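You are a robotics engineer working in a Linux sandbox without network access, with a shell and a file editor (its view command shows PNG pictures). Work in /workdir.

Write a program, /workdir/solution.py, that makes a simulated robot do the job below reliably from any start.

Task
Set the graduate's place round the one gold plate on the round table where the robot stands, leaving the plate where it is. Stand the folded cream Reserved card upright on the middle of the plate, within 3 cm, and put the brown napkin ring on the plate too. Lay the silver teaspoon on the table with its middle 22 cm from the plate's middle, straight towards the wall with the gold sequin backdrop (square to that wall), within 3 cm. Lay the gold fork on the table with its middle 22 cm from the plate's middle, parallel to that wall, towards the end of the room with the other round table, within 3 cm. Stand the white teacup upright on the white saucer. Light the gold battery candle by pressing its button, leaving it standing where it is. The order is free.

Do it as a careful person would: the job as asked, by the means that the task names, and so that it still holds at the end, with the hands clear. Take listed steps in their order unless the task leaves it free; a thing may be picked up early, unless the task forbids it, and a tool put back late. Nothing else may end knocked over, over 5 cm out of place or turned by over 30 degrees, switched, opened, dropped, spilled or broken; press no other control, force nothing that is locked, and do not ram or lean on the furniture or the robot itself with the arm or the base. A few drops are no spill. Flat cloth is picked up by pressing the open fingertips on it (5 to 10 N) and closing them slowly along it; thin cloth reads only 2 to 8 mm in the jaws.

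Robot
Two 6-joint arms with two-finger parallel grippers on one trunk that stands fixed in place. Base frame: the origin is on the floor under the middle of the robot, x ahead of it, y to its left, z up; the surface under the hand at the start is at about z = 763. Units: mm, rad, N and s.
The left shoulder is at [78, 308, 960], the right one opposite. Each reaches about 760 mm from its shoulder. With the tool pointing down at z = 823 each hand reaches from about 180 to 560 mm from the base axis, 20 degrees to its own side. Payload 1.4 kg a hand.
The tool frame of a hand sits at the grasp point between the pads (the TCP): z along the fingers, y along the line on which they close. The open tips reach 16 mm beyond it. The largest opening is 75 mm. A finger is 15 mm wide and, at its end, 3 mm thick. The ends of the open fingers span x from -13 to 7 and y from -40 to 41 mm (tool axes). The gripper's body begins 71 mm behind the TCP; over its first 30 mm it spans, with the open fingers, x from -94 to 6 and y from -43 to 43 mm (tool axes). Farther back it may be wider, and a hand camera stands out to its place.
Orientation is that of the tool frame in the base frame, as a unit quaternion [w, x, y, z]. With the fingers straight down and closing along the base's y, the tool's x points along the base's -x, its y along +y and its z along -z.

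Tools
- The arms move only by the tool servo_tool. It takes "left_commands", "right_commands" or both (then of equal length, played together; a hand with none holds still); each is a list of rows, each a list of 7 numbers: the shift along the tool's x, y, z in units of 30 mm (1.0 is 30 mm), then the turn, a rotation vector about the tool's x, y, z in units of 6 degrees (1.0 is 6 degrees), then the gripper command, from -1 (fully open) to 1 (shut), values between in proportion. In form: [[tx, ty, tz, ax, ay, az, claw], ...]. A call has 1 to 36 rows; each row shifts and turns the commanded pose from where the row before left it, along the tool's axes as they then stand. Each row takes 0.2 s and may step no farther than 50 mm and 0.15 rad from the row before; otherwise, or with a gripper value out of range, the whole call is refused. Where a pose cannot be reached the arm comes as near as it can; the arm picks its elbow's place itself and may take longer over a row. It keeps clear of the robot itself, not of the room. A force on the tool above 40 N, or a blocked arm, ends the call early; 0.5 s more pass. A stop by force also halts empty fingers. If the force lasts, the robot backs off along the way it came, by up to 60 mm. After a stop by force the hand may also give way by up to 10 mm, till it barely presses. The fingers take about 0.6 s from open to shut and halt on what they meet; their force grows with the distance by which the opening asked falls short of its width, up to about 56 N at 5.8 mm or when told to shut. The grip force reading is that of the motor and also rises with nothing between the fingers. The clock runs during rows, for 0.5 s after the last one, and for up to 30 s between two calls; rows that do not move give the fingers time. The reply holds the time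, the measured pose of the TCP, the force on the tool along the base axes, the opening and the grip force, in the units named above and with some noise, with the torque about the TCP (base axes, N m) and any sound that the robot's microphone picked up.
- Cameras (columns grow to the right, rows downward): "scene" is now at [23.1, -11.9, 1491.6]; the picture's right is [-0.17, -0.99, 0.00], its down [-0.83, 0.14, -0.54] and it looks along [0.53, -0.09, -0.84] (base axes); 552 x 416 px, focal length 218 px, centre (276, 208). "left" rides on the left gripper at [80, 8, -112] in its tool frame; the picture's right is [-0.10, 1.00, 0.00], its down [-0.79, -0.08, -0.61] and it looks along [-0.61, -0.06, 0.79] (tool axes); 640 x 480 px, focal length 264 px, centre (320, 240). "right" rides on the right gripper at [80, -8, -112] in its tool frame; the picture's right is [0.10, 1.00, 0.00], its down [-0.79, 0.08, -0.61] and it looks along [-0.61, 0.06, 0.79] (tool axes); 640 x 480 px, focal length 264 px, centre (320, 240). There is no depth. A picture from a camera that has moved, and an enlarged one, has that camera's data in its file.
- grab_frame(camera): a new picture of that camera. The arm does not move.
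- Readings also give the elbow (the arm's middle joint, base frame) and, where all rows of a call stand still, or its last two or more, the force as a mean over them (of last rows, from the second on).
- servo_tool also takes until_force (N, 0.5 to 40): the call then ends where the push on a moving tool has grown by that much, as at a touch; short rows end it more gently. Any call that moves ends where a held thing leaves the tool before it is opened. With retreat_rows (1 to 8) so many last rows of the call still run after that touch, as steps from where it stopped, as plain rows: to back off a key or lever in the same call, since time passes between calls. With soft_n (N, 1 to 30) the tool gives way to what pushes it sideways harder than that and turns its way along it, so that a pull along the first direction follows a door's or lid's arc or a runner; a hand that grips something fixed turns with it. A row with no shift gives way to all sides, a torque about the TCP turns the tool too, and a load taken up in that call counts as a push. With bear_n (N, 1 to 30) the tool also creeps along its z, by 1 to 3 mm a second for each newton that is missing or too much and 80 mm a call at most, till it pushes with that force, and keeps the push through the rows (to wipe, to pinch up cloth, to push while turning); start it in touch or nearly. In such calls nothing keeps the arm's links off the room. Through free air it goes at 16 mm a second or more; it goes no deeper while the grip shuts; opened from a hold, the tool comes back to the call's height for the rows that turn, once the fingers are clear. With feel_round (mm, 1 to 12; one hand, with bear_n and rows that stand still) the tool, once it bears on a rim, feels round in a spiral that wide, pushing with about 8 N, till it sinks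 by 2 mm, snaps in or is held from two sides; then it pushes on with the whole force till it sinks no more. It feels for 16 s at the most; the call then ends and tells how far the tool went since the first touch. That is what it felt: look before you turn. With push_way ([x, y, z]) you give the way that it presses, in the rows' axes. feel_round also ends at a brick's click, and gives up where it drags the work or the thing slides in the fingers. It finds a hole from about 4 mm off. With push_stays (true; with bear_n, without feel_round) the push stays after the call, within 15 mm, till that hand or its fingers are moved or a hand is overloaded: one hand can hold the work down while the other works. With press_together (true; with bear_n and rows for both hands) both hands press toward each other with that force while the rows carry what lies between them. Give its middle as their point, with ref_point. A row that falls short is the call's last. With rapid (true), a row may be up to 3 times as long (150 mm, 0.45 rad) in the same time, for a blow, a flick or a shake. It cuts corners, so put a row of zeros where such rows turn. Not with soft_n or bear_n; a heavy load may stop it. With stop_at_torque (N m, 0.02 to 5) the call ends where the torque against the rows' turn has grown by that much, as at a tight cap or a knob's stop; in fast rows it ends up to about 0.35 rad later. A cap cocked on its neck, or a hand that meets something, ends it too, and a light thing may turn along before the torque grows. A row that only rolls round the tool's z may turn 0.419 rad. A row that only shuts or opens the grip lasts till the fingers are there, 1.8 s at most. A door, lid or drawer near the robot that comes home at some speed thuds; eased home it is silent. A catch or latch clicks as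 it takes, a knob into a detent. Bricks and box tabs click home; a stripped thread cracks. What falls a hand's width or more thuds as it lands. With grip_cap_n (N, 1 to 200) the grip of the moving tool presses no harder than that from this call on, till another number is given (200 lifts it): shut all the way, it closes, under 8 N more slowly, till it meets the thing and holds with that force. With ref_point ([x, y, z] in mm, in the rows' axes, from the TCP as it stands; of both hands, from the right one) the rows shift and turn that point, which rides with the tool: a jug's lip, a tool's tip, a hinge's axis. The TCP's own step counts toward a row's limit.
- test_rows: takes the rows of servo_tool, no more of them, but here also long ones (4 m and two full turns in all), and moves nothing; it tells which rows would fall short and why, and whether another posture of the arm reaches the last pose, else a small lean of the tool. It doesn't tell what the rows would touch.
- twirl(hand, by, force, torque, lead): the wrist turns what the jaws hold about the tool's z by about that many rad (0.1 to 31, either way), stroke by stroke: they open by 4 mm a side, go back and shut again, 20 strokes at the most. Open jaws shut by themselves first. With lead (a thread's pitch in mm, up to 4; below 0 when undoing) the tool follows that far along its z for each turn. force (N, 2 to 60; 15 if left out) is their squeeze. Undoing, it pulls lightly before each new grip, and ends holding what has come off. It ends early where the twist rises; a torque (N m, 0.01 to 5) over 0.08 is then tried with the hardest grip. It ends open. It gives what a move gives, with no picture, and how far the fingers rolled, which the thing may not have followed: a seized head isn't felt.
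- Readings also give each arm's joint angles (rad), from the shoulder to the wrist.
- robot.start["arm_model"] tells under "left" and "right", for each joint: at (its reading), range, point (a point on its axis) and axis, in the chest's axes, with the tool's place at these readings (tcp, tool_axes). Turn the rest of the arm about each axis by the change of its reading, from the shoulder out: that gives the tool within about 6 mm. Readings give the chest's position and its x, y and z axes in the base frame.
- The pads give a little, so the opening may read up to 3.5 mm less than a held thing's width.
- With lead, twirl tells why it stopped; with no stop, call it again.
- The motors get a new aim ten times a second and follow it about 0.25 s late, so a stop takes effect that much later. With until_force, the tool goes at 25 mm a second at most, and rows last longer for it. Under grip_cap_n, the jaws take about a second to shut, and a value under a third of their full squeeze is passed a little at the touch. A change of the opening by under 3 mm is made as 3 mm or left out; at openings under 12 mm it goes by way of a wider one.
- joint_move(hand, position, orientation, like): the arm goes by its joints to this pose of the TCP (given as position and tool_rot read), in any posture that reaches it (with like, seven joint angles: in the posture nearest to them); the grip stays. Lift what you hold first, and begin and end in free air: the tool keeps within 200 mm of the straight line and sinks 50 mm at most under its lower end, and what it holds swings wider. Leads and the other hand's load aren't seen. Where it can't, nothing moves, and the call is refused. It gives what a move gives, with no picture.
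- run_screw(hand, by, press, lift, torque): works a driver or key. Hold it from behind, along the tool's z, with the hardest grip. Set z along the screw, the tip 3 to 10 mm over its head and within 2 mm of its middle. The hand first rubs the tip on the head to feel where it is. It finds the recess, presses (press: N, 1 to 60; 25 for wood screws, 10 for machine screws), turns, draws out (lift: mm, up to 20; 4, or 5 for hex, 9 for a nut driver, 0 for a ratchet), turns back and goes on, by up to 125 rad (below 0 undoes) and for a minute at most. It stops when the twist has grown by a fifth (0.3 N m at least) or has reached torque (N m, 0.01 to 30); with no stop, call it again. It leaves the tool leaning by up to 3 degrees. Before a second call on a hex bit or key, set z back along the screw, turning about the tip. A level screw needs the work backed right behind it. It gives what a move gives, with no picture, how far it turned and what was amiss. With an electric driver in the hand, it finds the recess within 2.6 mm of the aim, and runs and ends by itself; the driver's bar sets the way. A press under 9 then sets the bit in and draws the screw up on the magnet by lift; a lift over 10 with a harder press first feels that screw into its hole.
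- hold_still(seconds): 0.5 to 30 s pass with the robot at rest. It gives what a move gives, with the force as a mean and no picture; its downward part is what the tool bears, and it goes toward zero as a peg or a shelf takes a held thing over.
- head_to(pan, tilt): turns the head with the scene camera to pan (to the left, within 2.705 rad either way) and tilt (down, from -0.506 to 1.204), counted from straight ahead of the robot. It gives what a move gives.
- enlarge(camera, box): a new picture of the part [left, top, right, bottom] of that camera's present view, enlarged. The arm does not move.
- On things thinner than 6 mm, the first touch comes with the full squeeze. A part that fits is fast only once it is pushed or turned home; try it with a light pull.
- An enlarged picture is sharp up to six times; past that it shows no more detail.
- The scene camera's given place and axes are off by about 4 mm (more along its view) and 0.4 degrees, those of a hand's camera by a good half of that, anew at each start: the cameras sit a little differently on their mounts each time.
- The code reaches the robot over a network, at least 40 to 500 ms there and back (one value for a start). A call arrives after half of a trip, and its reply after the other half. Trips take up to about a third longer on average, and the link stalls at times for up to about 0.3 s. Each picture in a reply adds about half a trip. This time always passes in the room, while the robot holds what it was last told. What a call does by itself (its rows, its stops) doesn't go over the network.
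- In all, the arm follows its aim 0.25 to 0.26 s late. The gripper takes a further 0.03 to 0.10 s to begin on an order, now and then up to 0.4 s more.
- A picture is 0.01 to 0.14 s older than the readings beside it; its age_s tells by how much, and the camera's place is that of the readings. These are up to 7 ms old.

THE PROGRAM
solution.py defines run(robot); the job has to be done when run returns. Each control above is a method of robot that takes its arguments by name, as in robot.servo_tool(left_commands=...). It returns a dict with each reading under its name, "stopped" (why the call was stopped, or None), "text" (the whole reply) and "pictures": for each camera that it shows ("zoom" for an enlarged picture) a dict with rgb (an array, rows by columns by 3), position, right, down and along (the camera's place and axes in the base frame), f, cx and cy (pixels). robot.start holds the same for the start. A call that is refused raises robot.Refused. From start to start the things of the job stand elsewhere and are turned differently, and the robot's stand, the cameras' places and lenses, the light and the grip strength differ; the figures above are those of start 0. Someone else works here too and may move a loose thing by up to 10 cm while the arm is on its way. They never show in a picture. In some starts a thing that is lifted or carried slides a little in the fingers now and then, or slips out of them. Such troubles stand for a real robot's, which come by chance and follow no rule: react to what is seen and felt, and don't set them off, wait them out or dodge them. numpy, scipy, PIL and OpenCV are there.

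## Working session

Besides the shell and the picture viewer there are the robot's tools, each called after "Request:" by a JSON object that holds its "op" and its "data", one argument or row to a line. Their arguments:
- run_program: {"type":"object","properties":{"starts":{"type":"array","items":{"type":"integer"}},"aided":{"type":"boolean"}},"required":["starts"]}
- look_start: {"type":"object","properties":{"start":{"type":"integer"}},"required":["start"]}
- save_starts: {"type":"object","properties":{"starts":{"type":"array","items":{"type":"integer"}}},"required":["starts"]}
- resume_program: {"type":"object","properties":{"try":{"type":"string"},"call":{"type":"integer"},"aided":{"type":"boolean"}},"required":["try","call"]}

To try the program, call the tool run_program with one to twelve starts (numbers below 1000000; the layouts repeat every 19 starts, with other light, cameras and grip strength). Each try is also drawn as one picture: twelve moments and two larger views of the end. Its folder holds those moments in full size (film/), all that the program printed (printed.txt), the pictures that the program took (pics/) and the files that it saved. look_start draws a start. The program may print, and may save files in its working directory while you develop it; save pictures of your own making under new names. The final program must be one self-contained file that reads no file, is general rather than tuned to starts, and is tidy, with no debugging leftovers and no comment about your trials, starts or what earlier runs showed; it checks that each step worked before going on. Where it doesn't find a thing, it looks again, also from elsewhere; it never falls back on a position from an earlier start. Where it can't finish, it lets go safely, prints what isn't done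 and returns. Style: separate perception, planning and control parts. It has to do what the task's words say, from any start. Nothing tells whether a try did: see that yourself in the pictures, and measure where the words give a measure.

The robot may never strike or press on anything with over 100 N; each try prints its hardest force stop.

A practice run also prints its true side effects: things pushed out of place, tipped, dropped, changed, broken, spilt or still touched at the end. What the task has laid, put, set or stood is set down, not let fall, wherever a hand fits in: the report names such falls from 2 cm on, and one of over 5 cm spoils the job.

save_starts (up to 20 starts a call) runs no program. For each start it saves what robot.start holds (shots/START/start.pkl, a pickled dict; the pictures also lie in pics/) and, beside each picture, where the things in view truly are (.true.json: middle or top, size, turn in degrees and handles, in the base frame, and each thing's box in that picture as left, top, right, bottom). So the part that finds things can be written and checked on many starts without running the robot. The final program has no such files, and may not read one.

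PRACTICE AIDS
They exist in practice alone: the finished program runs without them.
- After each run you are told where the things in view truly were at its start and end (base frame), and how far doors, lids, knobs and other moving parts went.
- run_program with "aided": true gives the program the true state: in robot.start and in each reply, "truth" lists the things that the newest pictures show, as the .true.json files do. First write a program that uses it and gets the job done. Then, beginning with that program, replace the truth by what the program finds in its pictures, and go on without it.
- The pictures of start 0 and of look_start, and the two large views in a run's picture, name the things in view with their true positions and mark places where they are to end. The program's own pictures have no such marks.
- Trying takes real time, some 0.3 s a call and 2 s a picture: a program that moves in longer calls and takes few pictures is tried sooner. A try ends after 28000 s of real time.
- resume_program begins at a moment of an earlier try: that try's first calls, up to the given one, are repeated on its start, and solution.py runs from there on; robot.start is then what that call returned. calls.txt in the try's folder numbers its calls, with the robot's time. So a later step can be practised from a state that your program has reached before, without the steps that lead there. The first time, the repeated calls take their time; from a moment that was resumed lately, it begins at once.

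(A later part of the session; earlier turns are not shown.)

```bash
cd /workdir/src; cat a_head* b_shapes* c_kinematics* d_see*
```

```text
"""Sets the graduate's place round the gold plate.

Parts: shapes (what the things and the hand look like), kinematics (the arms' joints), perception
(finding things in pictures), planning (grasps, goals and routes), control (moving the arms) and the job.
Lengths are in mm and angles in rad. A thing's pose is (x, y, yaw). A hand's stance is
(x, y, z, yaw, lean, cant): the place of its fingertips, where it heads, how far the fingers
lean forward and how far the jaws are canted sideways.
"""
from collections import Counter
from dataclasses import dataclass, field
from functools import cache, partial

import cv2
import numpy as np
from scipy.ndimage import map_coordinates
from scipy.optimize import least_squares
from scipy.spatial.transform import Rotation

TABLE = 763.0
DEG = np.pi / 180


def heading(angle):
    return np.stack([np.cos(angle), np.sin(angle)], -1)


def bearing(vector):
    return np.arctan2(vector[..., 1], vector[..., 0])


def wrapped(angle, period=2 * np.pi):
    return (angle + period / 2) % period - period / 2


def distance(a, b):
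    return np.linalg.norm(np.asarray(a)[..., :2] - np.asarray(b)[..., :2], axis=-1)


def dot(a, b):
    return (a * b).sum(-1)


def ramp(value, zero, one):
    return np.clip((value - zero) / (one - zero), 0, 1)


def turn(rotvec):
    return Rotation.from_rotvec(rotvec).as_matrix()


# ======================================================================== shapes

def rounds(*rings, count=36):
    """Points on level circles, each given as (radius, height)."""
    around = heading(np.arange(count) * 2 * np.pi / count)
    return np.vstack([np.c_[radius * around, np.full(count, height)] for radius, height in rings])


def strip(stations):
    """Quadrilaterals along x, through stations given as (x, y, half width, height)."""
    return [np.array([[x, y + side * half, z] for x, y, half, z in pair for side in (-1, 1)])
            for pair in zip(stations, stations[1:])]


def block(xs, ys, zs):
    return np.array([[x, y, z] for x in xs for y in ys for z in zs], float)


def densely(parts, spacing):
    """Points about `spacing` apart that fill the lines between each part's corners."""
    points = []
    for part in parts:
        steps = int(np.ptp(part, axis=0).max() / spacing) + 2
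        points += [part, np.linspace(part[:, None], part[None], steps).reshape(-1, 3)]
    points = np.vstack(points)
    return points[np.unique(np.round(points / spacing), axis=0, return_index=True)[1]]


@dataclass
class Outline:
    """Convex parts whose joint silhouette stands out in one tone of a picture."""
    tone: str
    band: float
    parts: list


@dataclass
class Shape:
    """Outlines to find a thing by, and upright walls that enclose it.

    A wall (half length, radius, half thickness, height) runs at its radius round a stretch of the thing's x axis.
    """
    outlines: list
    walls: list = field(default_factory=list)
    period: float = 0.0
    least_score: float = 0.45

    @property
    def points(self):
        return np.vstack([part for outline in self.outlines for part in outline.parts])


PORTABLE = ('ring', 'card', 'fork', 'spoon', 'cup')
FLOORS = {'table': 0.0, 'plate': 4.0, 'saucer': 6.0}
# How high a thing stands on a dish, by its distance from the dish's middle.
DISH_PROFILES = {'plate': ((90, 115, 140, 162, 180), (FLOORS['plate'], 11, 15, 15, 0)),
                 'saucer': ((14, 55, 70, 90), (FLOORS['saucer'], 15, 14, 0))}
PLATE_RADIUS, CUP_WALL_SLOPE = 165.5, 7 * DEG
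BUTTON_OFFSET, BUTTON_HEIGHT = 19.0, 98.0

FORK_BODY = [(-93, 0, 2, 1.5), (-90, 0, 6.5, 1.5), (-82, 0, 9.5, 2), (-42, 0, 7.2, 7), (-7, 0, 4, 11),
             (12, 0, 3.3, 12), (22, 0, 5.7, 9), (34, 0, 11, 4), (42, 0, 12.3, 2), (54, 0, 12.3, 3)]
FORK_TINES = [[(54, 10 * k, 2.2, 3), (74, 9.8 * k, 1.6, 8.5), (93, 9.5 * k, 0.6, 16)]
              for k in (-1, -1 / 3, 1 / 3, 1)]
SPOON_BODY = [(-70, 0, 2, 2), (-66, 0, 4.5, 2), (-42, 0, 4.6, 4), (-4, 0, 3, 10), (24, 0, 2, 13),
              (29, 0, 9, 11.5), (37, 0, 13.3, 10.5), (47, 0, 14.5, 10), (58, 0, 12, 10.5),
              (66, 0, 7, 11.5), (70, 0, 2, 12)]
CUP_HANDLE = np.array([[45, 0, 50], [54, 0, 52], [62, 0, 48], [65, 0, 39], [61, 0, 29], [50, 0, 22], [36, 0, 18.0]])
CARD_FACES = [np.array([[x, y, z] for x in (-45, 45) for y, z in ((side * 22.5, 0), (0, 56))])
              for side in (-1, 1)]

SHAPES = {
    'plate': Shape([Outline('gold', 12, [rounds((PLATE_RADIUS, 17), count=90)])], [(0, 142, 25, 18), (0, 112, 12, 11)]),
    'candle': Shape([Outline('gold', 8, [rounds((37.2, 2), (37.2, 96), (34.5, 100))])],
                    [(0, 0, 38, 100), (0, 0, 8, 124)]),
    'card': Shape([Outline('cream', 6, CARD_FACES)], [(34, 0, 24, 19), (38, 0, 16, 38), (43, 0, 8, 56)], np.pi),
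    'ring': Shape([Outline('brown', 6, [rounds((22.6, 0.5), (22.6, 27.5))])], [(0, 0, 23, 28)]),
    'fork': Shape([Outline('brass', 5, sum(map(strip, [FORK_BODY] + FORK_TINES), []))],
                  [(83, 0, 12, 16)], 2 * np.pi),
    'spoon': Shape([Outline('steel', 4, strip(SPOON_BODY))], [(57, 0, 14, 14)], 2 * np.pi, 0.35),
    'saucer': Shape([Outline('china', 8, [rounds((75, 19), count=60)])], [(0, 0, 75, 20)]),
    'cup': Shape([Outline('china', 8, [rounds((42.8, 61), (40.5, 37), (32, 17), (20, 0))]),
                  Outline('shade', 3, [rounds((40, 61))])], [(0, 0, 44, 62), (0, 0, 69, 56)], 0, 0.3),
    'flame': Shape([], [(0, 0, 5, 124)]),
    'button': Shape([Outline('shine', 2.5, [rounds((7.3, BUTTON_HEIGHT), count=20)])], [], 0, 0.25),
}


@dataclass
class Thing:
    """A thing at its pose, standing `lift` above the table. With no score it is only believed to be there."""
    kind: str
    pose: np.ndarray
    lift: float = 0.0
    score: float = 0.0

    @property
    def shape(self):
        return SHAPES[self.kind]

    @property
    def xy(self):
        return self.pose[:2]

    def at(self, pose):
        return Thing(self.kind, np.array(pose, float), self.lift, self.score)

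    def placed(self, points):
        """Points of the thing's own frame, in the base frame."""
        cos, sin = heading(self.pose[2])
        axes = np.array([[cos, sin, 0], [-sin, cos, 0], [0, 0, 1]])
        return points @ axes + [*self.xy, TABLE + self.lift]


TIP = np.array([6.0, 0.0, 16.0])
WRIST_PARTS = [block((-94, 7), (-46, 46), (-101, -50)), block((-74, -14), (-30, 30), (-185, -101))]
CAMERA_PARTS = [block((-14, 75), (-12, 12), (-125, -115)),
                np.array([[x, y, z] for x, z in ((100, -120), (86, -104), (72, -118), (83, -134))
                          for y in (-20, 20)], float)]
OPEN_FINGER_EDGES = np.array([[[-27.7, 37.5, -15], [-11.5, 37.5, 8]], [[7, 39.6, 12], [7, 41.8, 0]],
                              [[7, 42.5, -8], [7, 51.7, -32]]])


def finger_parts(opening):
    """The two fingers in the tool frame."""
    profile = ((7, 16, 2.5), (-4, 16, 2.5), (-46, -32, 15), (-46, -52, 24), (7, -52, 24))
    return [np.array([[x, side * (opening / 2 + depth), z] for x, z, thick in profile for depth in (0, thick)])
            for side in (-1, 1)]


# ======================================================================== kinematics

def tool_axes(stance):
    """The tool's axes, as columns, for one stance or an array of them."""
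    angles = stance[..., [3, 5, 4]] * [1, 1, -1]
    return Rotation.from_euler('ZXY', angles).as_matrix() * [-1, 1, -1]


@dataclass
class Pose:
    """The place of the fingertips and the tool's axes."""
    tip: np.ndarray
    axes: np.ndarray

    @staticmethod
    def of(stance):
        return Pose(stance[..., :3], tool_axes(stance))

    @staticmethod
    def read(reply, hand):
        axes = Rotation.from_quat(np.roll(reply[hand + '_tool_rot'], -1)).as_matrix()
        return Pose(reply[hand + '_position'] + axes @ TIP, axes)

    @property
    def stance(self):
        yaw, cant, pitch = Rotation.from_matrix(self.axes * [-1, 1, -1]).as_euler('ZXY')
        return np.r_[self.tip, yaw, -pitch, cant]

    @property
    def tcp(self):
        return self.tip - self.axes @ TIP

    def placed(self, points):
        """Points of the tool frame, in the base frame."""
        return self.tip[..., None, :] + (points - TIP) @ np.swapaxes(self.axes, -1, -2)

    def moved(self, change):
        """The pose turned by change[:3] about the fingertips and shifted by change[3:]."""
        return Pose(self.tip + change[..., 3:], turn(change[..., :3]) @ self.axes)


def pointing(swing, pitch):
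    """The unit vector at a bearing and at an angle from straight up."""
    return np.stack([np.cos(swing) * np.sin(pitch), np.sin(swing) * np.sin(pitch), np.cos(pitch) + 0 * swing], -1)


class Linkage:
    """The six joints of one arm, in closed form, for single poses or arrays of them."""
    SHOULDER, UPPER_ARM, FOREARM, ELBOW_KINK, WRIST_LINK = 20.0, 264.0, 252.2, 0.24, 74.0
    WRIST = np.array([-44.0, 0.0, -166.0]) - TIP
    LOWEST = np.array([-2.6, -1.54, ELBOW_KINK, -1.536, -1.536, -2.06])
    HIGHEST = np.array([2.6, 2.06, 3.05, 1.536, 1.536, 2.06])
    MARGIN_SCALE = np.array([1, 1, 0.35, 1, 1, 1])

    def __init__(self, side):
        self.side = side
        self.foot = np.array([60.0, 300.0 * side, 960.0])

    def angles(self, pose):
        wrist, along = pose.tip + pose.axes @ self.WRIST, pose.axes[..., 2]
        swing = bearing(wrist - self.foot)
        out, across = pointing(swing, np.pi / 2), pointing(swing + np.pi / 2, np.pi / 2)
        link = np.arctan2(dot(along, out), along[..., 2]) % (2 * np.pi)
        chord = wrist - self.WRIST_LINK * pointing(swing, link) - self.foot - self.SHOULDER * out
        span, pitch = np.linalg.norm(chord, axis=-1), np.arctan2(dot(chord, out), chord[..., 2])

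        def corner(near, far):
            return np.arccos(np.clip((near ** 2 + span ** 2 - far ** 2) / (2 * near * span), -1, 1))

        upper = pitch - corner(self.UPPER_ARM, self.FOREARM)
        fore = pitch + corner(self.FOREARM, self.UPPER_ARM) + self.ELBOW_KINK
        fifth = pointing(swing, link + np.pi / 2)
        return np.stack([swing, upper, fore - upper, link - fore, np.arcsin(dot(along, across)),
                         np.arctan2(dot(fifth, pose.axes[..., 1]), dot(fifth, pose.axes[..., 0]))], -1)

    def chain(self, angles):
        """The hand's pose, and the 6 x 6 matrix of how each joint turns and shifts the fingertips."""
        swing, upper, bend, dip, tilt, roll = np.moveaxis(angles, -1, 0)
        link, across = upper + bend + dip, pointing(swing + np.pi / 2, np.pi / 2)
        shoulder = self.foot + self.SHOULDER * pointing(swing, np.pi / 2)
        elbow = shoulder + self.UPPER_ARM * pointing(swing, upper)
        fourth = elbow + self.FOREARM * pointing(swing, upper + bend - self.ELBOW_KINK)
        wrist = fourth + self.WRIST_LINK * pointing(swing, link)
        along = pointing(swing, link) * np.cos(tilt)[..., None] + across * np.sin(tilt)[..., None]
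        fifth = pointing(swing, link + np.pi / 2)
        back = fifth * np.cos(roll)[..., None] - np.cross(along, fifth) * np.sin(roll)[..., None]
        axes = np.stack([back, np.cross(along, back), along], -1)
        tip = wrist - axes @ self.WRIST
        hinges = np.stack([pointing(swing, 0.0), across, across, across, -fifth, -along], -2)
        levers = tip[..., None, :] - np.stack(np.broadcast_arrays(self.foot, shoulder, elbow, fourth, wrist, wrist), -2)
        return Pose(tip, axes), np.swapaxes(np.concatenate([hinges, np.cross(hinges, levers)], -1), -1, -2)

    def margin(self, angles):
        """How far the tightest joint stays from its limit, or the elbow from being stretched."""
        return (np.minimum(angles - self.LOWEST, self.HIGHEST - angles) * self.MARGIN_SCALE).min(-1)

    def limited(self, angles):
        return np.clip(angles, self.LOWEST + 0.04 / self.MARGIN_SCALE, self.HIGHEST - 0.02)


# ======================================================================== perception

@dataclass
class Camera:
    """A pinhole camera; the columns of `axes` are the picture's right, its down and the view."""
    position: np.ndarray
    axes: np.ndarray
    focal: float
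    centre: np.ndarray

    @staticmethod
    def of(picture):
        axes = np.column_stack([picture['right'], picture['down'], picture['along']])
        return Camera(np.array(picture['position'], float), Rotation.from_matrix(axes).as_matrix(),
                      picture['f'], np.array([picture['cx'], picture['cy']]))

    def depth(self, points):
        return (points - self.position) @ self.axes[:, 2]

    def project(self, points):
        local = (points - self.position) @ self.axes
        return self.centre + self.focal * local[..., :2] / np.maximum(local[..., 2:], 1.0)

    def rays(self, pixels):
        return ((pixels - self.centre) / self.focal) @ self.axes[:, :2].T + self.axes[:, 2]

    def on_level(self, pixels, z):
        rays = self.rays(pixels)
        return self.position + rays * (z - self.position[2]) / rays[..., 2:]

    def sees_worktop(self, size):
        """Which pixels look at the table's level near the robot."""
        rays = self.rays(np.indices(size)[::-1].transpose(1, 2, 0) + 0.5)
        places = self.position[:2] + rays[..., :2] * (TABLE - self.position[2]) / np.minimum(rays[..., 2:], -1e-3)
        return (abs(places) < (1400, 720)).all(-1)

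    def moved(self, error, pivot):
        """The camera turned by error[:3] about the pivot and shifted by error[3:]."""
        rotation = turn(error[:3])
        return Camera(pivot + rotation @ (self.position - pivot) + error[3:], rotation @ self.axes,
                      self.focal, self.centre)


def blurred(image, sigma):
    return cv2.GaussianBlur(image, (0, 0), sigma)


def disc(radius):
    return cv2.getStructuringElement(cv2.MORPH_ELLIPSE, (2 * radius + 1,) * 2)


def silhouette(polygons, size):
    """A mask of the convex hulls of the given sets of pixels."""
    mask = np.zeros(size, np.uint8)
    for pixels in polygons:
        hull = cv2.convexHull(np.round(np.clip(pixels - 0.5, -2e4, 2e4) * 8).astype(np.int32))
        cv2.fillConvexPoly(mask, hull, 1, shift=3)
    return mask


def sample(image, pixels, outside=np.nan):
    return map_coordinates(image, [pixels[..., 1] - 0.5, pixels[..., 0] - 0.5], order=1, cval=outside)


class View:
    """A picture as log brightness, warmth (red over blue) and yellowness, all counted from the cloth."""

    def __init__(self, picture):
        self.camera = Camera.of(picture)
        rgb = picture['rgb'].astype(np.float32)
        logs = np.log(blurred(rgb, 0.6) + 4)
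        light, warmth, yellowness = logs.mean(2), logs @ np.float32([1, 0, -1]), logs @ np.float32([-1, 2, -1])
        glare = blurred(rgb.max(2), 1.0) > 248
        usable = ~glare & self.camera.sees_worktop(light.shape)
        usable = usable if usable.mean() > 0.1 else ~glare
        bright = usable & (light > np.percentile(light[usable], 45))
        values = blurred(warmth, 1.5)[bright]
        cloth = np.percentile(values, 15)
        for _ in range(8):
            alike = abs(values - cloth) < 0.015
            cloth = values[alike].mean()
        self.light = light - np.median(light[bright][alike])
        self.yellowness = yellowness - np.median(yellowness[bright][alike])
        self.warmth = warmth - cloth
        self.warmth[glare & (self.warmth < max(0.0, -cloth) + 0.05)] = 0
        self.size = light.shape
        self.hidden = np.zeros(self.size, bool)
        self.tones = {}

    def hide(self, polygons, margin):
        self.hidden |= cv2.dilate(silhouette(polygons, self.size), disc(margin)) > 0

    def tone(self, name, scale):
        """How much each pixel looks like the named material, 0 to 1; scale is in pixels a mm."""
        key = name, round(np.log(scale) * 4)
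        if key not in self.tones:
            self.tones[key] = self._tone(name, scale).astype(np.float32)
        return self.tones[key]

    def _tone(self, name, scale):
        light, warmth = self.light, self.warmth
        if name == 'gold':
            return ramp(warmth, 0.05, 0.7)
        if name == 'brass':
            return ramp(warmth, 0.04, 0.4)
        if name == 'cream':
            return ramp(warmth, 0.04, 0.2) * ramp(warmth, 0.7, 0.4) * ramp(light, 0.3, 0.1)
        if name == 'brown':
            dark = ramp(np.exp(light), 0.85, 0.4)
            return dark * ramp(cv2.dilate(warmth, disc(2)), 0.03, 0.2) * ramp(self.yellowness, 0.2, 0.03)
        if name == 'china':
            coloured = cv2.dilate(blurred(warmth, 1.0), disc(2))
            return ramp(blurred(warmth, 1.2), 0.008, 0.042) * ramp(coloured, 0.2, 0.12) * ramp(light, -1.0, -0.7)
        if name == 'steel':
            reach = max(2, round(16 * scale))
            darker = cv2.morphologyEx(np.minimum(light, 0.03), cv2.MORPH_BLACKHAT, disc(reach))
            darker = cv2.morphologyEx(darker, cv2.MORPH_CLOSE, disc(max(1, round(2 * scale))))
            return ramp(darker, 0.1, 0.55) * ramp(warmth, 0.45, 0.25)
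        contrast = light - blurred(light, 4 * scale)
        return ramp(contrast, -0.08, 0.08) if name == 'shine' else ramp(contrast, 0.08, -0.08)


def middle_and_scale(camera, thing):
    middle = thing.placed(thing.shape.points).mean(0)
    return middle, camera.focal / max(camera.depth(middle), 30.0)


def match(view, camera, thing, span):
    """The best fit of the thing's outlines among shifts by up to `span` mm, as a scored Thing."""
    middle, scale = middle_and_scale(camera, thing)
    placed = [[thing.placed(part) for part in outline.parts] for outline in thing.shape.outlines]
    points = np.vstack(sum(placed, []))
    if camera.depth(points).min() < 25:
        return thing.at(thing.pose)
    pixels = camera.project(points)
    corners = camera.project(middle + block((-span, span), (-span, span), (0,))) - camera.project(middle)
    reach = np.clip(np.ceil(abs(corners).max(0)), 1, 110).astype(int)
    pad = int(max(outline.band for outline in thing.shape.outlines) * scale) + 3
    low, high = np.floor(pixels.min(0)).astype(int) - pad, np.ceil(pixels.max(0)).astype(int) + pad
    first, last = np.maximum(low - reach, 0), np.minimum(high + reach, view.size[::-1])
    if (last <= first).any() or (high - low).max() > 1200:
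        return thing.at(thing.pose)
    window = np.s_[first[1]:last[1], first[0]:last[0]]
    before, after = first - (low - reach), high + reach - last
    scores = 0
    for outline, parts in zip(thing.shape.outlines, placed):
        inside = silhouette([camera.project(part) - low for part in parts], tuple(high - low)[::-1])
        band = disc(max(2, round(outline.band * scale)))
        inner, outer = inside - cv2.erode(inside, band), cv2.dilate(inside, band) - inside
        template = (inner / max(inner.sum(), 1) - outer / max(outer.sum(), 1)).astype(np.float32)
        patch = np.where(view.hidden[window], 0.25, view.tone(outline.tone, scale)[window]) - 0.25
        patch = np.pad(patch.astype(np.float32), ((before[1], after[1]), (before[0], after[0])))
        scores = scores + cv2.matchTemplate(patch, template, cv2.TM_CCORR) / len(placed)
    _, score, _, best = cv2.minMaxLoc(scores)
    xy = thing.xy + (camera.on_level(camera.project(middle) + best - reach, middle[2]) - middle)[:2]
    return Thing(thing.kind, np.r_[xy, thing.pose[2]], thing.lift, score)


def best_of(things):
    return max(things, key=lambda thing: thing.score)


def match_near(view, camera, thing, span, twist):
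    """Like match, also over turns by up to `twist`."""
    thing = Thing(thing.kind, thing.pose, thing.lift)
    turns = np.linspace(-twist, twist, 2 * int(twist / (3 * DEG)) + 1) if thing.shape.period else [0.0]
    return best_of(match(view, camera, thing.at(thing.pose + [0, 0, angle]), span) for angle in turns)


def match_over(view, kind, places, span, allowed):
    """The best allowed fit at any yaw, within `span` of any of the places."""
    camera, shape = view.camera, SHAPES[kind]
    yaws = np.arange(0, shape.period, 6 * DEG) if shape.period else [0.0]
    found = [Thing(kind, np.zeros(3))]
    for place in places:
        middle, _ = middle_and_scale(camera, Thing(kind, np.r_[place, 0]))
        pixel = camera.project(middle)
        if (pixel > -40).all() and (pixel < np.add(view.size[::-1], 40)).all():
            fits = (match(view, camera, Thing(kind, np.r_[place, yaw]), span) for yaw in yaws)
            found.append(best_of([found[0], *filter(allowed, fits)]))
    leaders = sorted(found, key=lambda thing: -thing.score)[:3]
    finer = (match_near(view, camera, thing, 12, 6 * DEG) for thing in leaders if thing.score > 0)
    return best_of([found[0], *filter(allowed, finer)])


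def contour(camera, thing, outline, spacing=4.0):
    """Points on the silhouette, in the thing's frame, with their outward normals in the picture."""
    points, normals, owners, hulls = [], [], [], []
    for part in outline.parts:
        part = part[camera.depth(thing.placed(part)) > 25]
        if len(part) < 3:
            continue
        pixels = camera.project(thing.placed(part))
        order = cv2.convexHull(pixels.astype(np.float32), returnPoints=False)[:, 0]
        following = np.roll(order, -1)
        sides = pixels[following] - pixels[order]
        lengths = np.linalg.norm(sides, axis=1) + 1e-9
        outward = np.c_[sides[:, 1], -sides[:, 0]] / lengths[:, None]
        ends = np.r_[0, np.cumsum(np.minimum(lengths, 400))]
        along = np.interp(np.arange(spacing / 2, ends[-1], spacing), ends, np.arange(len(ends)))
        side, share = along.astype(int), (along % 1)[:, None]
        points.append(part[order[side]] * (1 - share) + part[following[side]] * share)
        normals.append(outward[side])
        owners.append(np.full(len(side), len(hulls)))
        hulls.append((outward, (outward * pixels[order]).sum(1)))
    if not points:
        return np.zeros((0, 3)), np.zeros((0, 2))
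    points, normals, owners = map(np.concatenate, (points, normals, owners))
    beside = camera.project(thing.placed(points)) + 0.7 * normals
    free = np.ones(len(points), bool)
    for index, (outward, offsets) in enumerate(hulls):
        free &= (owners == index) | (beside @ outward.T > offsets).any(1)
    return points[free], normals[free]


def in_sight(view, camera, thing):
    """For points along the thing's contour, whether they should show in the view."""
    points, _ = contour(camera, thing, thing.shape.outlines[0])
    if not len(points) or middle_and_scale(camera, thing)[1] < 0.55:
        return np.zeros(1, bool)
    return sample(view.hidden.astype(np.float32), camera.project(thing.placed(points)), 1) < 0.5


def steepest_drop(image, pixels, normals, reach):
    """Where the image falls most along each normal, and by how much (NaN where out of sight)."""
    steps = np.arange(-reach - 1.5, reach + 1.6, 0.5)
    profile = sample(image, pixels[:, None] + steps[:, None] * normals[:, None])
    drop, offsets = profile[:, :-6] - profile[:, 6:], steps[3:-3]
    unseen, drop = np.isnan(drop[:, len(offsets) // 2]), np.nan_to_num(drop)
    peak = (drop * (1 - 0.3 * abs(offsets) / reach)).argmax(1)
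    height = drop[np.arange(len(peak)), peak]
    weights = np.maximum(drop - 0.6 * height[:, None], 0) * (abs(offsets - offsets[peak, None]) <= 2)
    offset = weights @ offsets / (weights.sum(1) + 1e-9)
    return pixels + offset[:, None] * normals, np.where(unseen, np.nan, height)


def edges(view, camera, thing, reach):
    """Contour points, their normals and the edge pixels found for them; none if most are missing."""
    _, scale = middle_and_scale(camera, thing)
    results = []
    for outline in thing.shape.outlines:
        points, normals = contour(camera, thing, outline)
        image = np.where(view.hidden, np.nan, view.tone(outline.tone, scale))
        results.append((points, normals, *steepest_drop(image, camera.project(thing.placed(points)), normals, reach)))
    points, normals, found, height = map(np.concatenate, zip(*results))
    good = height > 0.25
    good &= good.sum() > 0.3 * np.isfinite(height).sum()
    return points[good], normals[good], found[good]


@dataclass
class Doubt:
    """What is known of a camera's error about a pivot: its mean and covariance."""
    pivot: np.ndarray
    mean: np.ndarray
    covariance: np.ndarray


def fit(view, things, priors, reaches, doubt=None):
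    """Fits the things' poses, and the camera's error if in doubt, to the edges in the view.

    Each prior is (pose, spread in mm). Returns the things, the camera's doubt after the fit
    and, for each thing, how many edge points agree with it.
    """
    doubt = doubt or Doubt(np.zeros(3), np.zeros(6), np.eye(6) * 1e-12)
    root = np.linalg.cholesky(doubt.covariance)
    centres = np.array([pose for pose, _ in priors])
    spreads = np.array([[spread, spread, spread / 50] for _, spread in priors])
    poses = np.array([thing.pose for thing in things])
    state = np.r_[np.zeros(6), ((poses - centres) / spreads).ravel()]

    def unpack(state):
        camera = view.camera.moved(doubt.mean + root @ state[:6], doubt.pivot)
        return camera, [thing.at(pose) for thing, pose in zip(things, centres + state[6:].reshape(-1, 3) * spreads)]

    def misses(state):
        camera, placed = unpack(state)
        return [((camera.project(thing.placed(points)) - pixels) * normals).sum(1)
                for thing, (points, normals, pixels) in zip(placed, seen)]

    def residuals(state):
        miss = np.concatenate(misses(state))
        return np.r_[np.sign(miss) * slack * np.sqrt(np.log1p((miss / slack) ** 2)) / (1.5 * slack), state]

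    for reach in reaches:
        camera, placed = unpack(state)
        slack = max(0.8, reach / 6)
        seen = [edges(view, camera, thing, min(reach, 6) if thing.score else reach) for thing in placed]
        solution = least_squares(residuals, state, max_nfev=12)
        state = solution.x
    covariance = root @ np.linalg.inv(solution.jac.T @ solution.jac)[:6, :6] @ root.T
    agreeing = [int((abs(miss) < 1.5).sum()) for miss in misses(state)]
    return unpack(state)[1], Doubt(doubt.pivot, doubt.mean + root @ state[:6], covariance), agreeing


def sharpened(view, thing):
    """The thing with its pose fitted to the edges in a view from a trusted camera."""
    return fit(view, [thing], [(thing.pose, 15.0)], (5, 3, 2))[0][0]


def with_handle(view, cup):
    """The cup, turned so that its yaw points to its handle."""
    project = view.camera.project
    body = cv2.dilate(silhouette([project(cup.placed(cup.shape.points))], view.size), disc(2)).astype(np.float32)
    china = view.tone('china', middle_and_scale(view.camera, cup)[1])
    line = densely([CUP_HANDLE[index:index + 2] for index in range(len(CUP_HANDLE) - 1)], 2)

    def evidence(cup):
        pixels = project(cup.placed(line))
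        beside = np.maximum(*(sample(china, project(cup.placed(line * [1.1, 0, 1] + [0, side, 0])), 0)
                              for side in (-12, 12)))
        shows = 1 - sample(body, pixels, 1)
        return shows @ (sample(china, pixels, 0) - 0.5 * beside - 0.15) / np.sqrt(shows.sum() + 1)

    return max((cup.at([*cup.xy, yaw]) for yaw in np.arange(-np.pi, np.pi, 4 * DEG)), key=evidence)


def with_button(view, candle):
    """The candle, turned so that its yaw points to its button, or None if that does not show."""
    button = best_of(match(view, view.camera, Thing('button', np.r_[candle.xy + BUTTON_OFFSET * heading(yaw), 0]), 2.5)
                     for yaw in np.arange(-np.pi, np.pi, 12 * DEG))
    return candle.at([*candle.xy, bearing(button.xy - candle.xy)]) if button.score > button.shape.least_score else None


def is_lit(view, candle):
    """Whether the candle's flame is brighter than the cloth."""
    flame = view.camera.project(candle.placed(block((-2, 0, 2), (-2, 0, 2), (106, 110, 114))))
    return np.median(sample(view.light, flame, -1)) > 0.02
```

```bash
cd /workdir/src; cat e_room* f_handeye* g_plan*
```

```text
def long_axis(pictures):
    """The direction, modulo a half turn, of the room's longest level lines (lights and rails)."""
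    angles, weights = [], []
    for picture in pictures:
        segments = cv2.createLineSegmentDetector().detect(cv2.cvtColor(picture['rgb'], cv2.COLOR_RGB2GRAY))[0]
        if segments is None:
            continue
        rays = Camera.of(picture).rays(segments.reshape(-1, 2, 2) + 0.5)
        rays /= np.linalg.norm(rays, axis=2, keepdims=True)
        normals = np.cross(rays[:, 0], rays[:, 1])
        normals = normals[abs(normals[:, 2]) > 0.3 * np.linalg.norm(normals, axis=1)]
        angles.append(bearing(normals) + np.pi / 2)
        weights.append((normals[:, :2] ** 2).sum(1))
    angles, weights = np.concatenate(angles), np.concatenate(weights)
    misses = wrapped(angles[None] - angles[:, None], np.pi)
    votes = weights * (abs(misses) < 2.5 * DEG)
    best = votes.sum(1).argmax()
    return angles[best] + np.average(misses[best], weights=votes[best])


def backdrop_bearing(views):
    """Where most of the gold at about eye height lies, or None."""
    bearings = []
    for view in views:
        rows, columns = np.nonzero(view.warmth > 0.7)
        rays = view.camera.rays(np.c_[columns, rows] + 0.5)
        slope = rays[:, 2] / np.linalg.norm(rays[:, :2], axis=1)
        bearings.append(bearing(rays[(slope > -0.25) & (slope < 0)]))
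    bearings = np.concatenate(bearings)
    return bearing(heading(bearings).sum(0)) if len(bearings) > 300 else None


def other_table_bearing(views, radius=750.0):
    """Where a distant round top at table height stands out best, or None."""
    around = heading(np.arange(0, 2 * np.pi, 1.0 * DEG))
    places = np.vstack([np.c_[away * around, np.full(len(around), TABLE)] for away in np.arange(2200, 7000, 100)])
    inner, outer = rounds((0.45 * radius, 0), (0.85 * radius, 0), count=16), rounds((1.25 * radius, 0), count=24)
    scores = np.zeros(len(places))
    for view in views:
        inside, outside = (sample(view.light, view.camera.project(places[:, None] + ring)) for ring in (inner, outer))
        contrast = np.percentile(inside, 25, axis=1) - np.percentile(outside, 70, axis=1)
        scores = np.fmax(scores, contrast * (view.camera.depth(places) > 1500))
    return bearing(places[scores.argmax()]) if scores.max() > 0.05 else None


def room_directions(pictures):
    """Bearings square to the backdrop's wall and along it to the other table, or None."""
    views = [View(picture) for picture in pictures]
    backdrop, other_table = backdrop_bearing(views), other_table_bearing(views)
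    if backdrop is None or other_table is None:
        return None
    axis = long_axis(pictures)
    return (backdrop + wrapped(axis + np.pi / 2 - backdrop, np.pi),
            other_table + wrapped(axis - other_table, np.pi))


class HandEye:
    """Learns from a hand camera's pictures how far the hand truly lies from where it is read.

    The error is a turn about the fingertips and a shift. It is modelled as joint errors that vary
    smoothly with posture, an error of the survey's frame, and a part that fades with distance.
    """
    WAVES = ((1.5, 1.2 * DEG), (4.0, 0.25 * DEG))
    JOINT_SPREAD = 2.0 * DEG
    FRAME_SPREAD = np.repeat([0.4 * DEG, 6.0], 3)
    LOCAL_SPREAD = np.repeat([0.4 * DEG, 2.0], 3)
    NOISE = np.diag(np.repeat([0.15 * DEG, 0.8], 3) ** 2)

    def __init__(self, linkage):
        count = 6 * (3 + 2 * len(self.WAVES))
        self.linkage, self.foot = linkage, linkage.foot[:2]
        self.weights, self.covariance = np.zeros(count), np.eye(count)
        self.last_look = np.zeros(3)
        self.mounts = []

    def kept(self, pose):
        """How much of each weight still holds at this distance from the last look."""
        fade = np.exp(-np.linalg.norm(pose.tip - self.last_look, axis=-1) / 300)
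        return np.where(np.arange(len(self.weights)) < len(self.weights) - 6, 1.0, fade[..., None])

    def features(self, pose):
        angles = self.linkage.angles(pose)
        joints = self.linkage.chain(angles)[1]
        waves = [spread * joints * wave(rate * angles)[..., None, :]
                 for rate, spread in self.WAVES for wave in (np.sin, np.cos)]
        fixed = [np.broadcast_to(np.diag(spread), joints.shape) for spread in (self.FRAME_SPREAD, self.LOCAL_SPREAD)]
        return np.concatenate([self.JOINT_SPREAD * joints, *waves, *fixed], -1)

    def error(self, reading):
        return dot(self.features(reading), (self.weights * self.kept(reading))[..., None, :])

    def true_pose(self, reading):
        return reading.moved(self.error(reading))

    def angles_for(self, stances):
        """The joint angles that the arm must read for the hand to be truly at each stance."""
        reading = pose = Pose.of(stances)
        for _ in range(3):
            reading = pose.moved(-self.error(reading))
        return self.linkage.angles(reading)

    def margin(self, stances):
        return self.linkage.margin(self.angles_for(stances))

    def doubt(self, reading):
        kept, features = self.kept(reading), self.features(reading)
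        self.weights = self.weights * kept
        self.covariance = self.covariance * np.outer(kept, kept) + np.diag(1 - kept ** 2)
        self.last_look = reading.tip
        return Doubt(reading.tip, features @ self.weights, features @ self.covariance @ features.T + self.NOISE)

    def learn(self, reading, before, after):
        gain = self.covariance @ self.features(reading).T @ np.linalg.inv(before.covariance)
        self.weights = self.weights + gain @ (after.mean - before.mean)
        self.covariance = self.covariance - gain @ (before.covariance - after.covariance) @ gain.T

    def sight_fingers(self, view, reading):
        """Notes from the open fingers' edges how the camera sits on its mount."""
        ends = np.concatenate([OPEN_FINGER_EDGES, (OPEN_FINGER_EDGES * [1, -1, 1])[:, ::-1]])
        points = reading.placed(np.linspace(ends[:, 0], ends[:, 1], 10, axis=1).reshape(-1, 3))
        sides = np.diff(view.camera.project(reading.placed(ends.reshape(-1, 3))), axis=0)[::2]
        normals = np.repeat(heading(bearing(sides) - np.pi / 2), 10, axis=0)
        darkness, mount = -np.minimum(np.exp(view.light), 1), np.zeros(3)

        def pixels(mount):
            return view.camera.project(points - reading.axes @ mount)

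        for reach in (14, 7, 3):
            found, height = steepest_drop(darkness, pixels(mount), normals, reach)
            good = height > 0.15
            if good.mean() < 0.6:
                return
            mount = least_squares(lambda mount: dot(pixels(mount) - found, normals)[good], mount, loss='cauchy').x
        self.mounts.append(mount)

    def view(self, picture, reading, opening, held_points=None):
        """The picture as a View from the camera's true mount, with the hand and its load hidden."""
        view = View(picture)
        if opening > 74:
            self.sight_fingers(view, reading)
        if self.mounts:
            view.camera.position += reading.axes @ np.median(self.mounts, axis=0)
        parts = finger_parts(opening) + [block((-94, 7), (-70, 70), (-70, -62))]
        parts += [] if held_points is None else [held_points]
        view.hide([view.camera.project(reading.placed(part)) for part in parts], 6)
        view.hidden[335:] = True
        return view

    def observe(self, view, reading, things):
        """Updates the error from the things in view; returns those that were seen, as they lie now."""
        doubt = self.doubt(reading)
        camera = view.camera.moved(doubt.mean, doubt.pivot)
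        turn_spread, shift_spread = np.sqrt(np.diag(doubt.covariance).reshape(2, 3).sum(1))
        found, priors = [], []
        for thing in things:
            shown = in_sight(view, camera, thing)
            away = np.linalg.norm(middle_and_scale(camera, thing)[0] - camera.position)
            slack = 6 + 2 * (shift_spread + turn_spread * away)
            if thing.kind == 'plate' and shown.sum() > 30 and turn_spread < 2.5 * DEG:
                found.append(Thing(thing.kind, thing.pose))
                priors.append((thing.pose, 1.5))
            elif shown.mean() > (0.3 if thing.kind == 'saucer' else 0.45):
                best = match_near(view, camera, thing, 10 + slack, 9 * DEG)
                if best.score > 0.8 * shown.mean() * thing.shape.least_score:
                    found.append(best)
                    priors.append((thing.pose, 3.0 if distance(best.xy, thing.xy) < slack else 15.0))
        if not found:
            return {}
        fitted, after, agreeing = fit(view, found, priors, (16, 10, 6, 4, 3), doubt)
        self.learn(reading, doubt, after)
        return {thing.kind: thing for thing, count in zip(fitted, agreeing) if count >= 12}


class Survey:
    """What the head camera knows of the things on the table."""
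    KINDS = ('plate', 'candle', 'saucer', 'card', 'ring', 'fork', 'cup', 'spoon')
    HEAD_POSES = ((-0.25, 0.95), (0.3, 0.85), (-0.75, 0.85))
    HALVES = (((200, -250), (900, -250), (900, 480), (330, 480)), ((200, 0), (900, 0), (850, -800), (300, -800)))
    PLACES = np.array([[x, y] for x in range(260, 900, 130) for y in range(-760, 500, 130)], float)

    def __init__(self, robot):
        self.robot = robot
        self.things = {}
        self.head = self.camera = self.size = None

    def aim(self, pan, tilt):
        """Turns the head and returns its picture."""
        self.robot.head_to(pan=pan, tilt=tilt)
        self.robot.hold_still(seconds=0.5)
        picture = self.robot.grab_frame(camera='scene')['pictures']['scene']
        self.head, self.camera, self.size = (pan, tilt), Camera.of(picture), np.array(picture['rgb'].shape[1::-1])
        return picture

    def zoom(self, points):
        """An enlarged picture that covers the points."""
        pixels = self.camera.project(points)
        half = self.size * np.clip((np.ptp(pixels, axis=0) / self.size).max(), 1 / 6, 1) / 2
        centre = np.clip((pixels.min(0) + pixels.max(0)) / 2, half, self.size - half)
        box = np.round(np.r_[centre - half, centre + half]).astype(int).tolist()
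        return self.robot.enlarge(camera='scene', box=box)['pictures']['zoom']

    def close_up(self, thing):
        """A View of the thing and of enough cloth around it to judge colours by."""
        on_plate = thing.lift and 'plate' in self.things and distance(thing.xy, self.things['plate'].xy) < PLATE_RADIUS
        subject = self.things['plate'] if on_plate else thing
        return View(self.zoom(subject.placed(np.vstack([subject.shape.points * [1.25, 1.25, 1], np.zeros(3)]))))

    def room(self):
        """The directions to the backdrop's wall and along it, or None."""
        pictures = []
        for pans in ((0.0, 1.25, -1.25), (2.5, -2.5), (0.6, -0.6)):
            pictures += [self.aim(pan, 0.0) for pan in pans]
            directions = room_directions(pictures)
            if directions:
                return directions
        return None

    def standing_at(self, kind, pose):
        """A thing at this pose, on whatever lies under it."""
        lifts = [np.interp(distance(pose, self.things[dish].xy), *profile)
                 for dish, profile in DISH_PROFILES.items() if kind in PORTABLE and dish in self.things]
        return Thing(kind, pose, max(lifts, default=0.0))

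    def confirmed(self, candidate):
        """The candidate as a close-up shows it, or None if that does not bear it out."""
        kind = candidate.kind
        candidate = self.standing_at(kind, candidate.pose)
        view = self.close_up(candidate)
        thing = best_of(match_near(view, view.camera, candidate.at(candidate.pose + [0, 0, flip]), 16, 9 * DEG)
                        for flip in ((0, np.pi) if candidate.shape.period > np.pi else (0,)))
        if thing.score < thing.shape.least_score:
            return None
        thing = sharpened(view, thing)
        if kind == 'cup':
            return thing.at([*thing.xy, candidate.pose[2]]) if thing.lift else with_handle(view, thing)
        return with_button(view, thing) if kind == 'candle' else thing

    def find(self, kind, overviews):
        """The thing, looked for where it is expected and then all over the table, or None."""
        known, least, refuted = self.things.get(kind), SHAPES[kind].least_score, []
        near = [best_of(match_near(view, view.camera, known, 40, 21 * DEG) for view in overviews)] if known else []
        if known and known.score and near[0].score > 0.5 * least and distance(near[0].xy, known.xy) < 5:
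            return known

        def allowed(thing):
            return (thing.xy[0] > 200 and distance(abs(thing.xy), (60, 300)) < 820
                    and all(distance(thing.xy, other.xy) > 25 for other in refuted))

        for _ in range(4):
            candidates = list(filter(allowed, near))
            if not candidates or candidates[0].score < 0.8 * least:
                candidates += [match_over(view, kind, self.PLACES, 70, allowed) for view in overviews]
            candidate = best_of(candidates)
            if candidate.score < 0.4 * least:
                return None
            thing = self.confirmed(candidate)
            if thing:
                return thing
            refuted.append(candidate)
        return None

    def update(self):
        """Finds all the things anew, from further head poses if need be; those it cannot find lose their score."""
        missing = list(self.KINDS)
        for head in self.HEAD_POSES:
            if self.head != head:
                self.aim(*head)
            overviews = [View(self.zoom(np.c_[corners, np.full(4, TABLE)])) for corners in self.HALVES]
            for kind in self.KINDS:
                thing = self.find(kind, overviews) if kind in missing else None
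                if thing:
                    self.things[kind] = thing
                    missing.remove(kind)
                if kind not in missing and kind not in FLOORS:
                    for view in overviews:
                        view.hide([view.camera.project(self.things[kind].placed(part))
                                   for part in SHAPES[kind].outlines[0].parts], 1)
            if not missing:
                break
        for kind in set(missing) & set(self.things):
            self.things[kind].score = 0

    def knows(self, *kinds):
        return all(kind in self.things and self.things[kind].score > 0 for kind in kinds)

    def candle_is_lit(self):
        view = self.close_up(self.things['candle'])
        return is_lit(view, match_near(view, view.camera, self.things['candle'], 16, 0))


# ======================================================================== planning

@dataclass
class Grip:
    """How a kind of thing is held: where in its frame, the openings before and after, how hard and how wide."""
    point: tuple
    opening: float
    release: float
    force: float
    widths: tuple


GRIPS = {
    'card': Grip((0, 0, 40), 44, 34, 8, (1.5, 30)),
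    'ring': Grip((0, 0, 11), 72, 57, 15, (22, 56)),
    'fork': Grip((-10, 0, 1.5), 36, 26, 40, (2.5, 20)),
    'spoon': Grip((-2, 0, 1.5), 36, 24, 40, (1.5, 16)),
    'cup': Grip((0, 40, 41), 36, 28, 30, (1.5, 20)),
}
CUTLERY_DISTANCE, RING_DISTANCE = 220.0, 70.0
TRAVEL_HEIGHT, HOVER = TABLE + 175, 34.0
UP = np.array([0, 0, 1.0, 0, 0, 0])


@dataclass
class Goal:
    """Where a thing may go, what it then stands on, and how far off it may lie."""
    places: np.ndarray
    support: str
    tolerance: float

    @property
    def lift(self):
        return FLOORS[self.support]


def goal_of(kind, things, directions):
    if kind == 'cup':
        return Goal(things['saucer'].xy[None], 'saucer', 12)
    plate = things['plate'].xy
    if kind == 'card':
        return Goal(plate[None], 'plate', 16)
    if kind == 'ring':
        return Goal(plate + RING_DISTANCE * heading(np.arange(0, 2 * np.pi, 20 * DEG)), 'plate', 18)
    to_wall, along_wall = directions
    return Goal(plate[None] + CUTLERY_DISTANCE * heading(to_wall if kind == 'spoon' else along_wall), 'table', 16)


def stances_at(poses, hold, lift):
    """The hand's stances for a hold (a stance in the thing's own frame) with the thing at the poses."""
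    yaw = poses[..., 2]
    xy = poses[..., :2] + hold[0] * heading(yaw) + hold[1] * heading(yaw + np.pi / 2)
    return np.stack(np.broadcast_arrays(xy[..., 0], xy[..., 1], TABLE + lift + hold[2], wrapped(yaw + hold[3]),
                                        hold[4], hold[5]), -1)


def pose_in(stance, hold):
    """The pose of a thing that is held in this way by a hand at this stance."""
    yaw = stance[3] - hold[3]
    return np.r_[stance[:2] - hold[0] * heading(yaw) - hold[1] * heading(yaw + np.pi / 2), yaw]


def holds_for(kind):
    """All the ways to hold this kind of thing."""
    x, y, z = GRIPS[kind].point
    holds = []
    for lean in np.arange(0, 61, 5) * DEG:
        ahead = 10 * np.sin(lean) - 7 * np.cos(lean)
        for yaw in np.arange(0, 2 * np.pi, 10 * DEG if kind in ('ring', 'cup') else np.pi):
            for side in (-1, 1) if y else (0,):
                pinch = [x, 0] + side * y * heading(yaw + np.pi / 2)
                if kind != 'cup' or abs(bearing(pinch)) > 65 * DEG:
                    holds.append([*(pinch + ahead * heading(yaw)), z, yaw, lean, -side * CUP_WALL_SLOPE])
    return np.array(holds)


@cache
def hand_points(opening):
    return densely(finger_parts(opening), 9), densely(WRIST_PARTS + CAMERA_PARTS, 22)


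@cache
def thing_points(kind):
    return densely(SHAPES[kind].outlines[0].parts + ([CUP_HANDLE] if kind == 'cup' else []), 12)


def clearance(points, obstacles):
    """The least distance from each set of points (..., n, 3) to the things."""
    least = np.full(points.shape[:-2], np.inf)
    for thing in obstacles:
        offset = points[..., :2] - thing.xy
        along, across = abs(offset @ heading(thing.pose[2])), offset @ heading(thing.pose[2] + np.pi / 2)
        for half_length, radius, half_thickness, height in thing.shape.walls:
            beside = abs(np.hypot(np.maximum(along - half_length, 0), across) - radius) - half_thickness
            above = points[..., 2] - (TABLE + thing.lift + height)
            least = np.minimum(least, np.maximum(beside, above).min(-1))
    return least


def hand_clearance(stances, opening, obstacles):
    """The hand's least distance to the things; behind the fingers, also to the table and the robot's trunk."""
    fingers, body = map(Pose.of(stances).placed, hand_points(opening))
    from_trunk = np.maximum(body[..., 0] - 155, body[..., 2] - 895).min(-1)
    return np.min([clearance(fingers, obstacles) + 4, clearance(body, obstacles), from_trunk,
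                   body[..., 2].min(-1) - TABLE], axis=0)


def load_clearance(kind, hold, stances, obstacles):
    return clearance(Pose.of(stances).placed(load_points(kind, hold)), obstacles)


def load_points(kind, hold):
    """A held thing's points in the tool frame."""
    return (thing_points(kind) - hold[:3]) @ tool_axes(hold) + TIP


def reach_cost(margin):
    return np.where(margin > 0.07, 5 * ramp(margin, 0.28, 0) ** 2, np.inf)


def room_cost(room):
    return np.where(room > 2, 4 * ramp(room, 28, 0) ** 2, np.inf)


def within_reach(model, stance):
    """The stance, leaning further or drawn in if the arm cannot take it as it is."""
    leans = np.arange(stance[4], max(stance[4], 50 * DEG) + 1e-6, 2 * DEG)
    options = np.tile(stance, (len(leans) + 30, 1))
    options[:, 4] = np.r_[leans, np.full(30, leans[-1])]
    options[len(leans):, :2] -= np.arange(4, 124, 4)[:, None] * heading(bearing(stance[:2] - model.foot))
    return options[np.minimum(model.margin(options), 0.16).argmax()]


def viewpoint(model, stance, opening, obstacles):
    """A stance well over the given one; set back if there is room, so that the camera sees what is below."""
    above = stance + 80 * UP
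    behind = within_reach(model, above - np.r_[50 * np.tan(stance[4]) * heading(stance[3]), 0, 0, 0, 0])
    room = hand_clearance(np.linspace(behind, stance + HOVER * UP, 5), opening, obstacles).min()
    return behind if room > 20 else within_reach(model, above)


def overhead_route(model, start, end):
    """Stances for an empty hand: up, round the arm's foot above everything, and down."""
    ends = np.array([start, end])
    ends[:, 2] = np.maximum(ends[:, 2], TRAVEL_HEIGHT)
    offsets = ends[:, :2] - model.foot
    ends[:, 0], ends[:, 1] = np.linalg.norm(offsets, axis=1), bearing(offsets)
    across = np.linspace(*ends, 2 + int(distance(start, end) / 60))
    across[:, :2] = model.foot + across[:, :1] * heading(across[:, 1])
    return [within_reach(model, stance) for stance in across] + [end]


def carry_route(model, kind, hold, start, end, obstacles):
    """The cost and stances of the best low route for a held thing, between points above the two stances."""
    sideways = heading(bearing(end[:2] - start[:2]) + np.pi / 2)
    best = np.inf, None
    for lift, risk in ((26, 0), (38, 0.6), (60, 4), (145, 8)):
        for share, detour in [(0.5, 0)] + [(share, sign * detour) for detour in (30, 60, 100, 150)
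                                           for sign in (-1, 1) for share in (0.3, 0.7)]:
            cost = risk + abs(detour) / 250
            if cost >= best[0]:
                continue
            route = np.array([start, start + share * (end - start), end])
            route[1, :2] += detour * sideways
            route[:, 2] = TABLE + lift + hold[2]
            samples = np.vstack([np.linspace(a, b, 2 + int(distance(a, b) / 25)) for a, b in zip(route, route[1:])])
            cost += reach_cost(model.margin(samples).min())
            if cost < best[0]:
                room = min(load_clearance(kind, hold, samples, obstacles).min(),
                           hand_clearance(samples, GRIPS[kind].widths[1], obstacles).min())
                best = min(best, (cost + room_cost(room), route), key=lambda option: option[0])
    return best


@dataclass
class Plan:
    """How one arm takes a thing to the pose it is to have."""
    cost: float
    hold: np.ndarray
    pose: np.ndarray


def plan_move(model, thing, goal, obstacles, reserved=()):
    """The best way for this arm to move the thing to its goal, or None; `reserved` is room for the thing to spare."""
    kind, grip = thing.kind, GRIPS[thing.kind]
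    holds = holds_for(kind)
    picks = np.array([stances_at(thing.pose, hold, thing.lift) for hold in holds])
    costs = reach_cost(model.margin(picks)) + abs(holds[:, 4] - 15 * DEG)
    usable = np.isfinite(costs)
    if not usable.any():
        return None
    costs[usable] += room_cost(hand_clearance(picks[usable], grip.opening, obstacles))
    around = [other for other in obstacles if other.kind != goal.support] + list(reserved)
    poses = np.array([[*place, yaw] for place in goal.places for yaw in np.arange(0, 2 * np.pi, 10 * DEG)])
    pose_costs = room_cost(clearance(np.array([Thing(kind, pose, goal.lift).placed(thing_points(kind))
                                               for pose in poses]), around if goal.support != 'table' else obstacles))
    plans = []
    for index in np.argsort(costs):
        if costs[index] >= min([plan.cost for plan in plans], default=np.inf):
            break
        places = stances_at(poses, holds[index], goal.lift)
        totals = pose_costs + reach_cost(model.margin(places)) + 0.3 * abs(places[:, 3] - picks[index, 3])
        few = np.argsort(totals)[:24]
        totals = totals[few] + room_cost(hand_clearance(places[few], grip.release, obstacles))
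        plans.append(Plan(costs[index] + totals.min(), holds[index], poses[few[totals.argmin()]]))
    for plan in sorted(plans, key=lambda plan: plan.cost)[:4]:
        ends = stances_at(thing.pose, plan.hold, thing.lift), stances_at(plan.pose, plan.hold, goal.lift)
        if np.isfinite(plan.cost) and carry_route(model, kind, plan.hold, *ends, obstacles)[1] is not None:
            return plan
    return None


def button_stance(model, candle):
    """The fingertips on the candle's button, coming from the side away from the flame."""
    xy = candle.xy + (BUTTON_OFFSET + 1) * heading(candle.pose[2])
    options = np.array([[*xy, TABLE + BUTTON_HEIGHT, yaw, lean, 0] for yaw in np.arange(-90, 91, 5) * DEG
                        for lean in np.arange(15, 51, 5) * DEG])
    from_flame = clearance(Pose.of(options).placed(hand_points(0)[0]), [Thing('flame', candle.pose)])
    costs = reach_cost(model.margin(options + 30 * UP)) + room_cost(2 * from_flame) + abs(options[:, 4] - 40 * DEG)
    return costs.min(), options[costs.argmin()]
```

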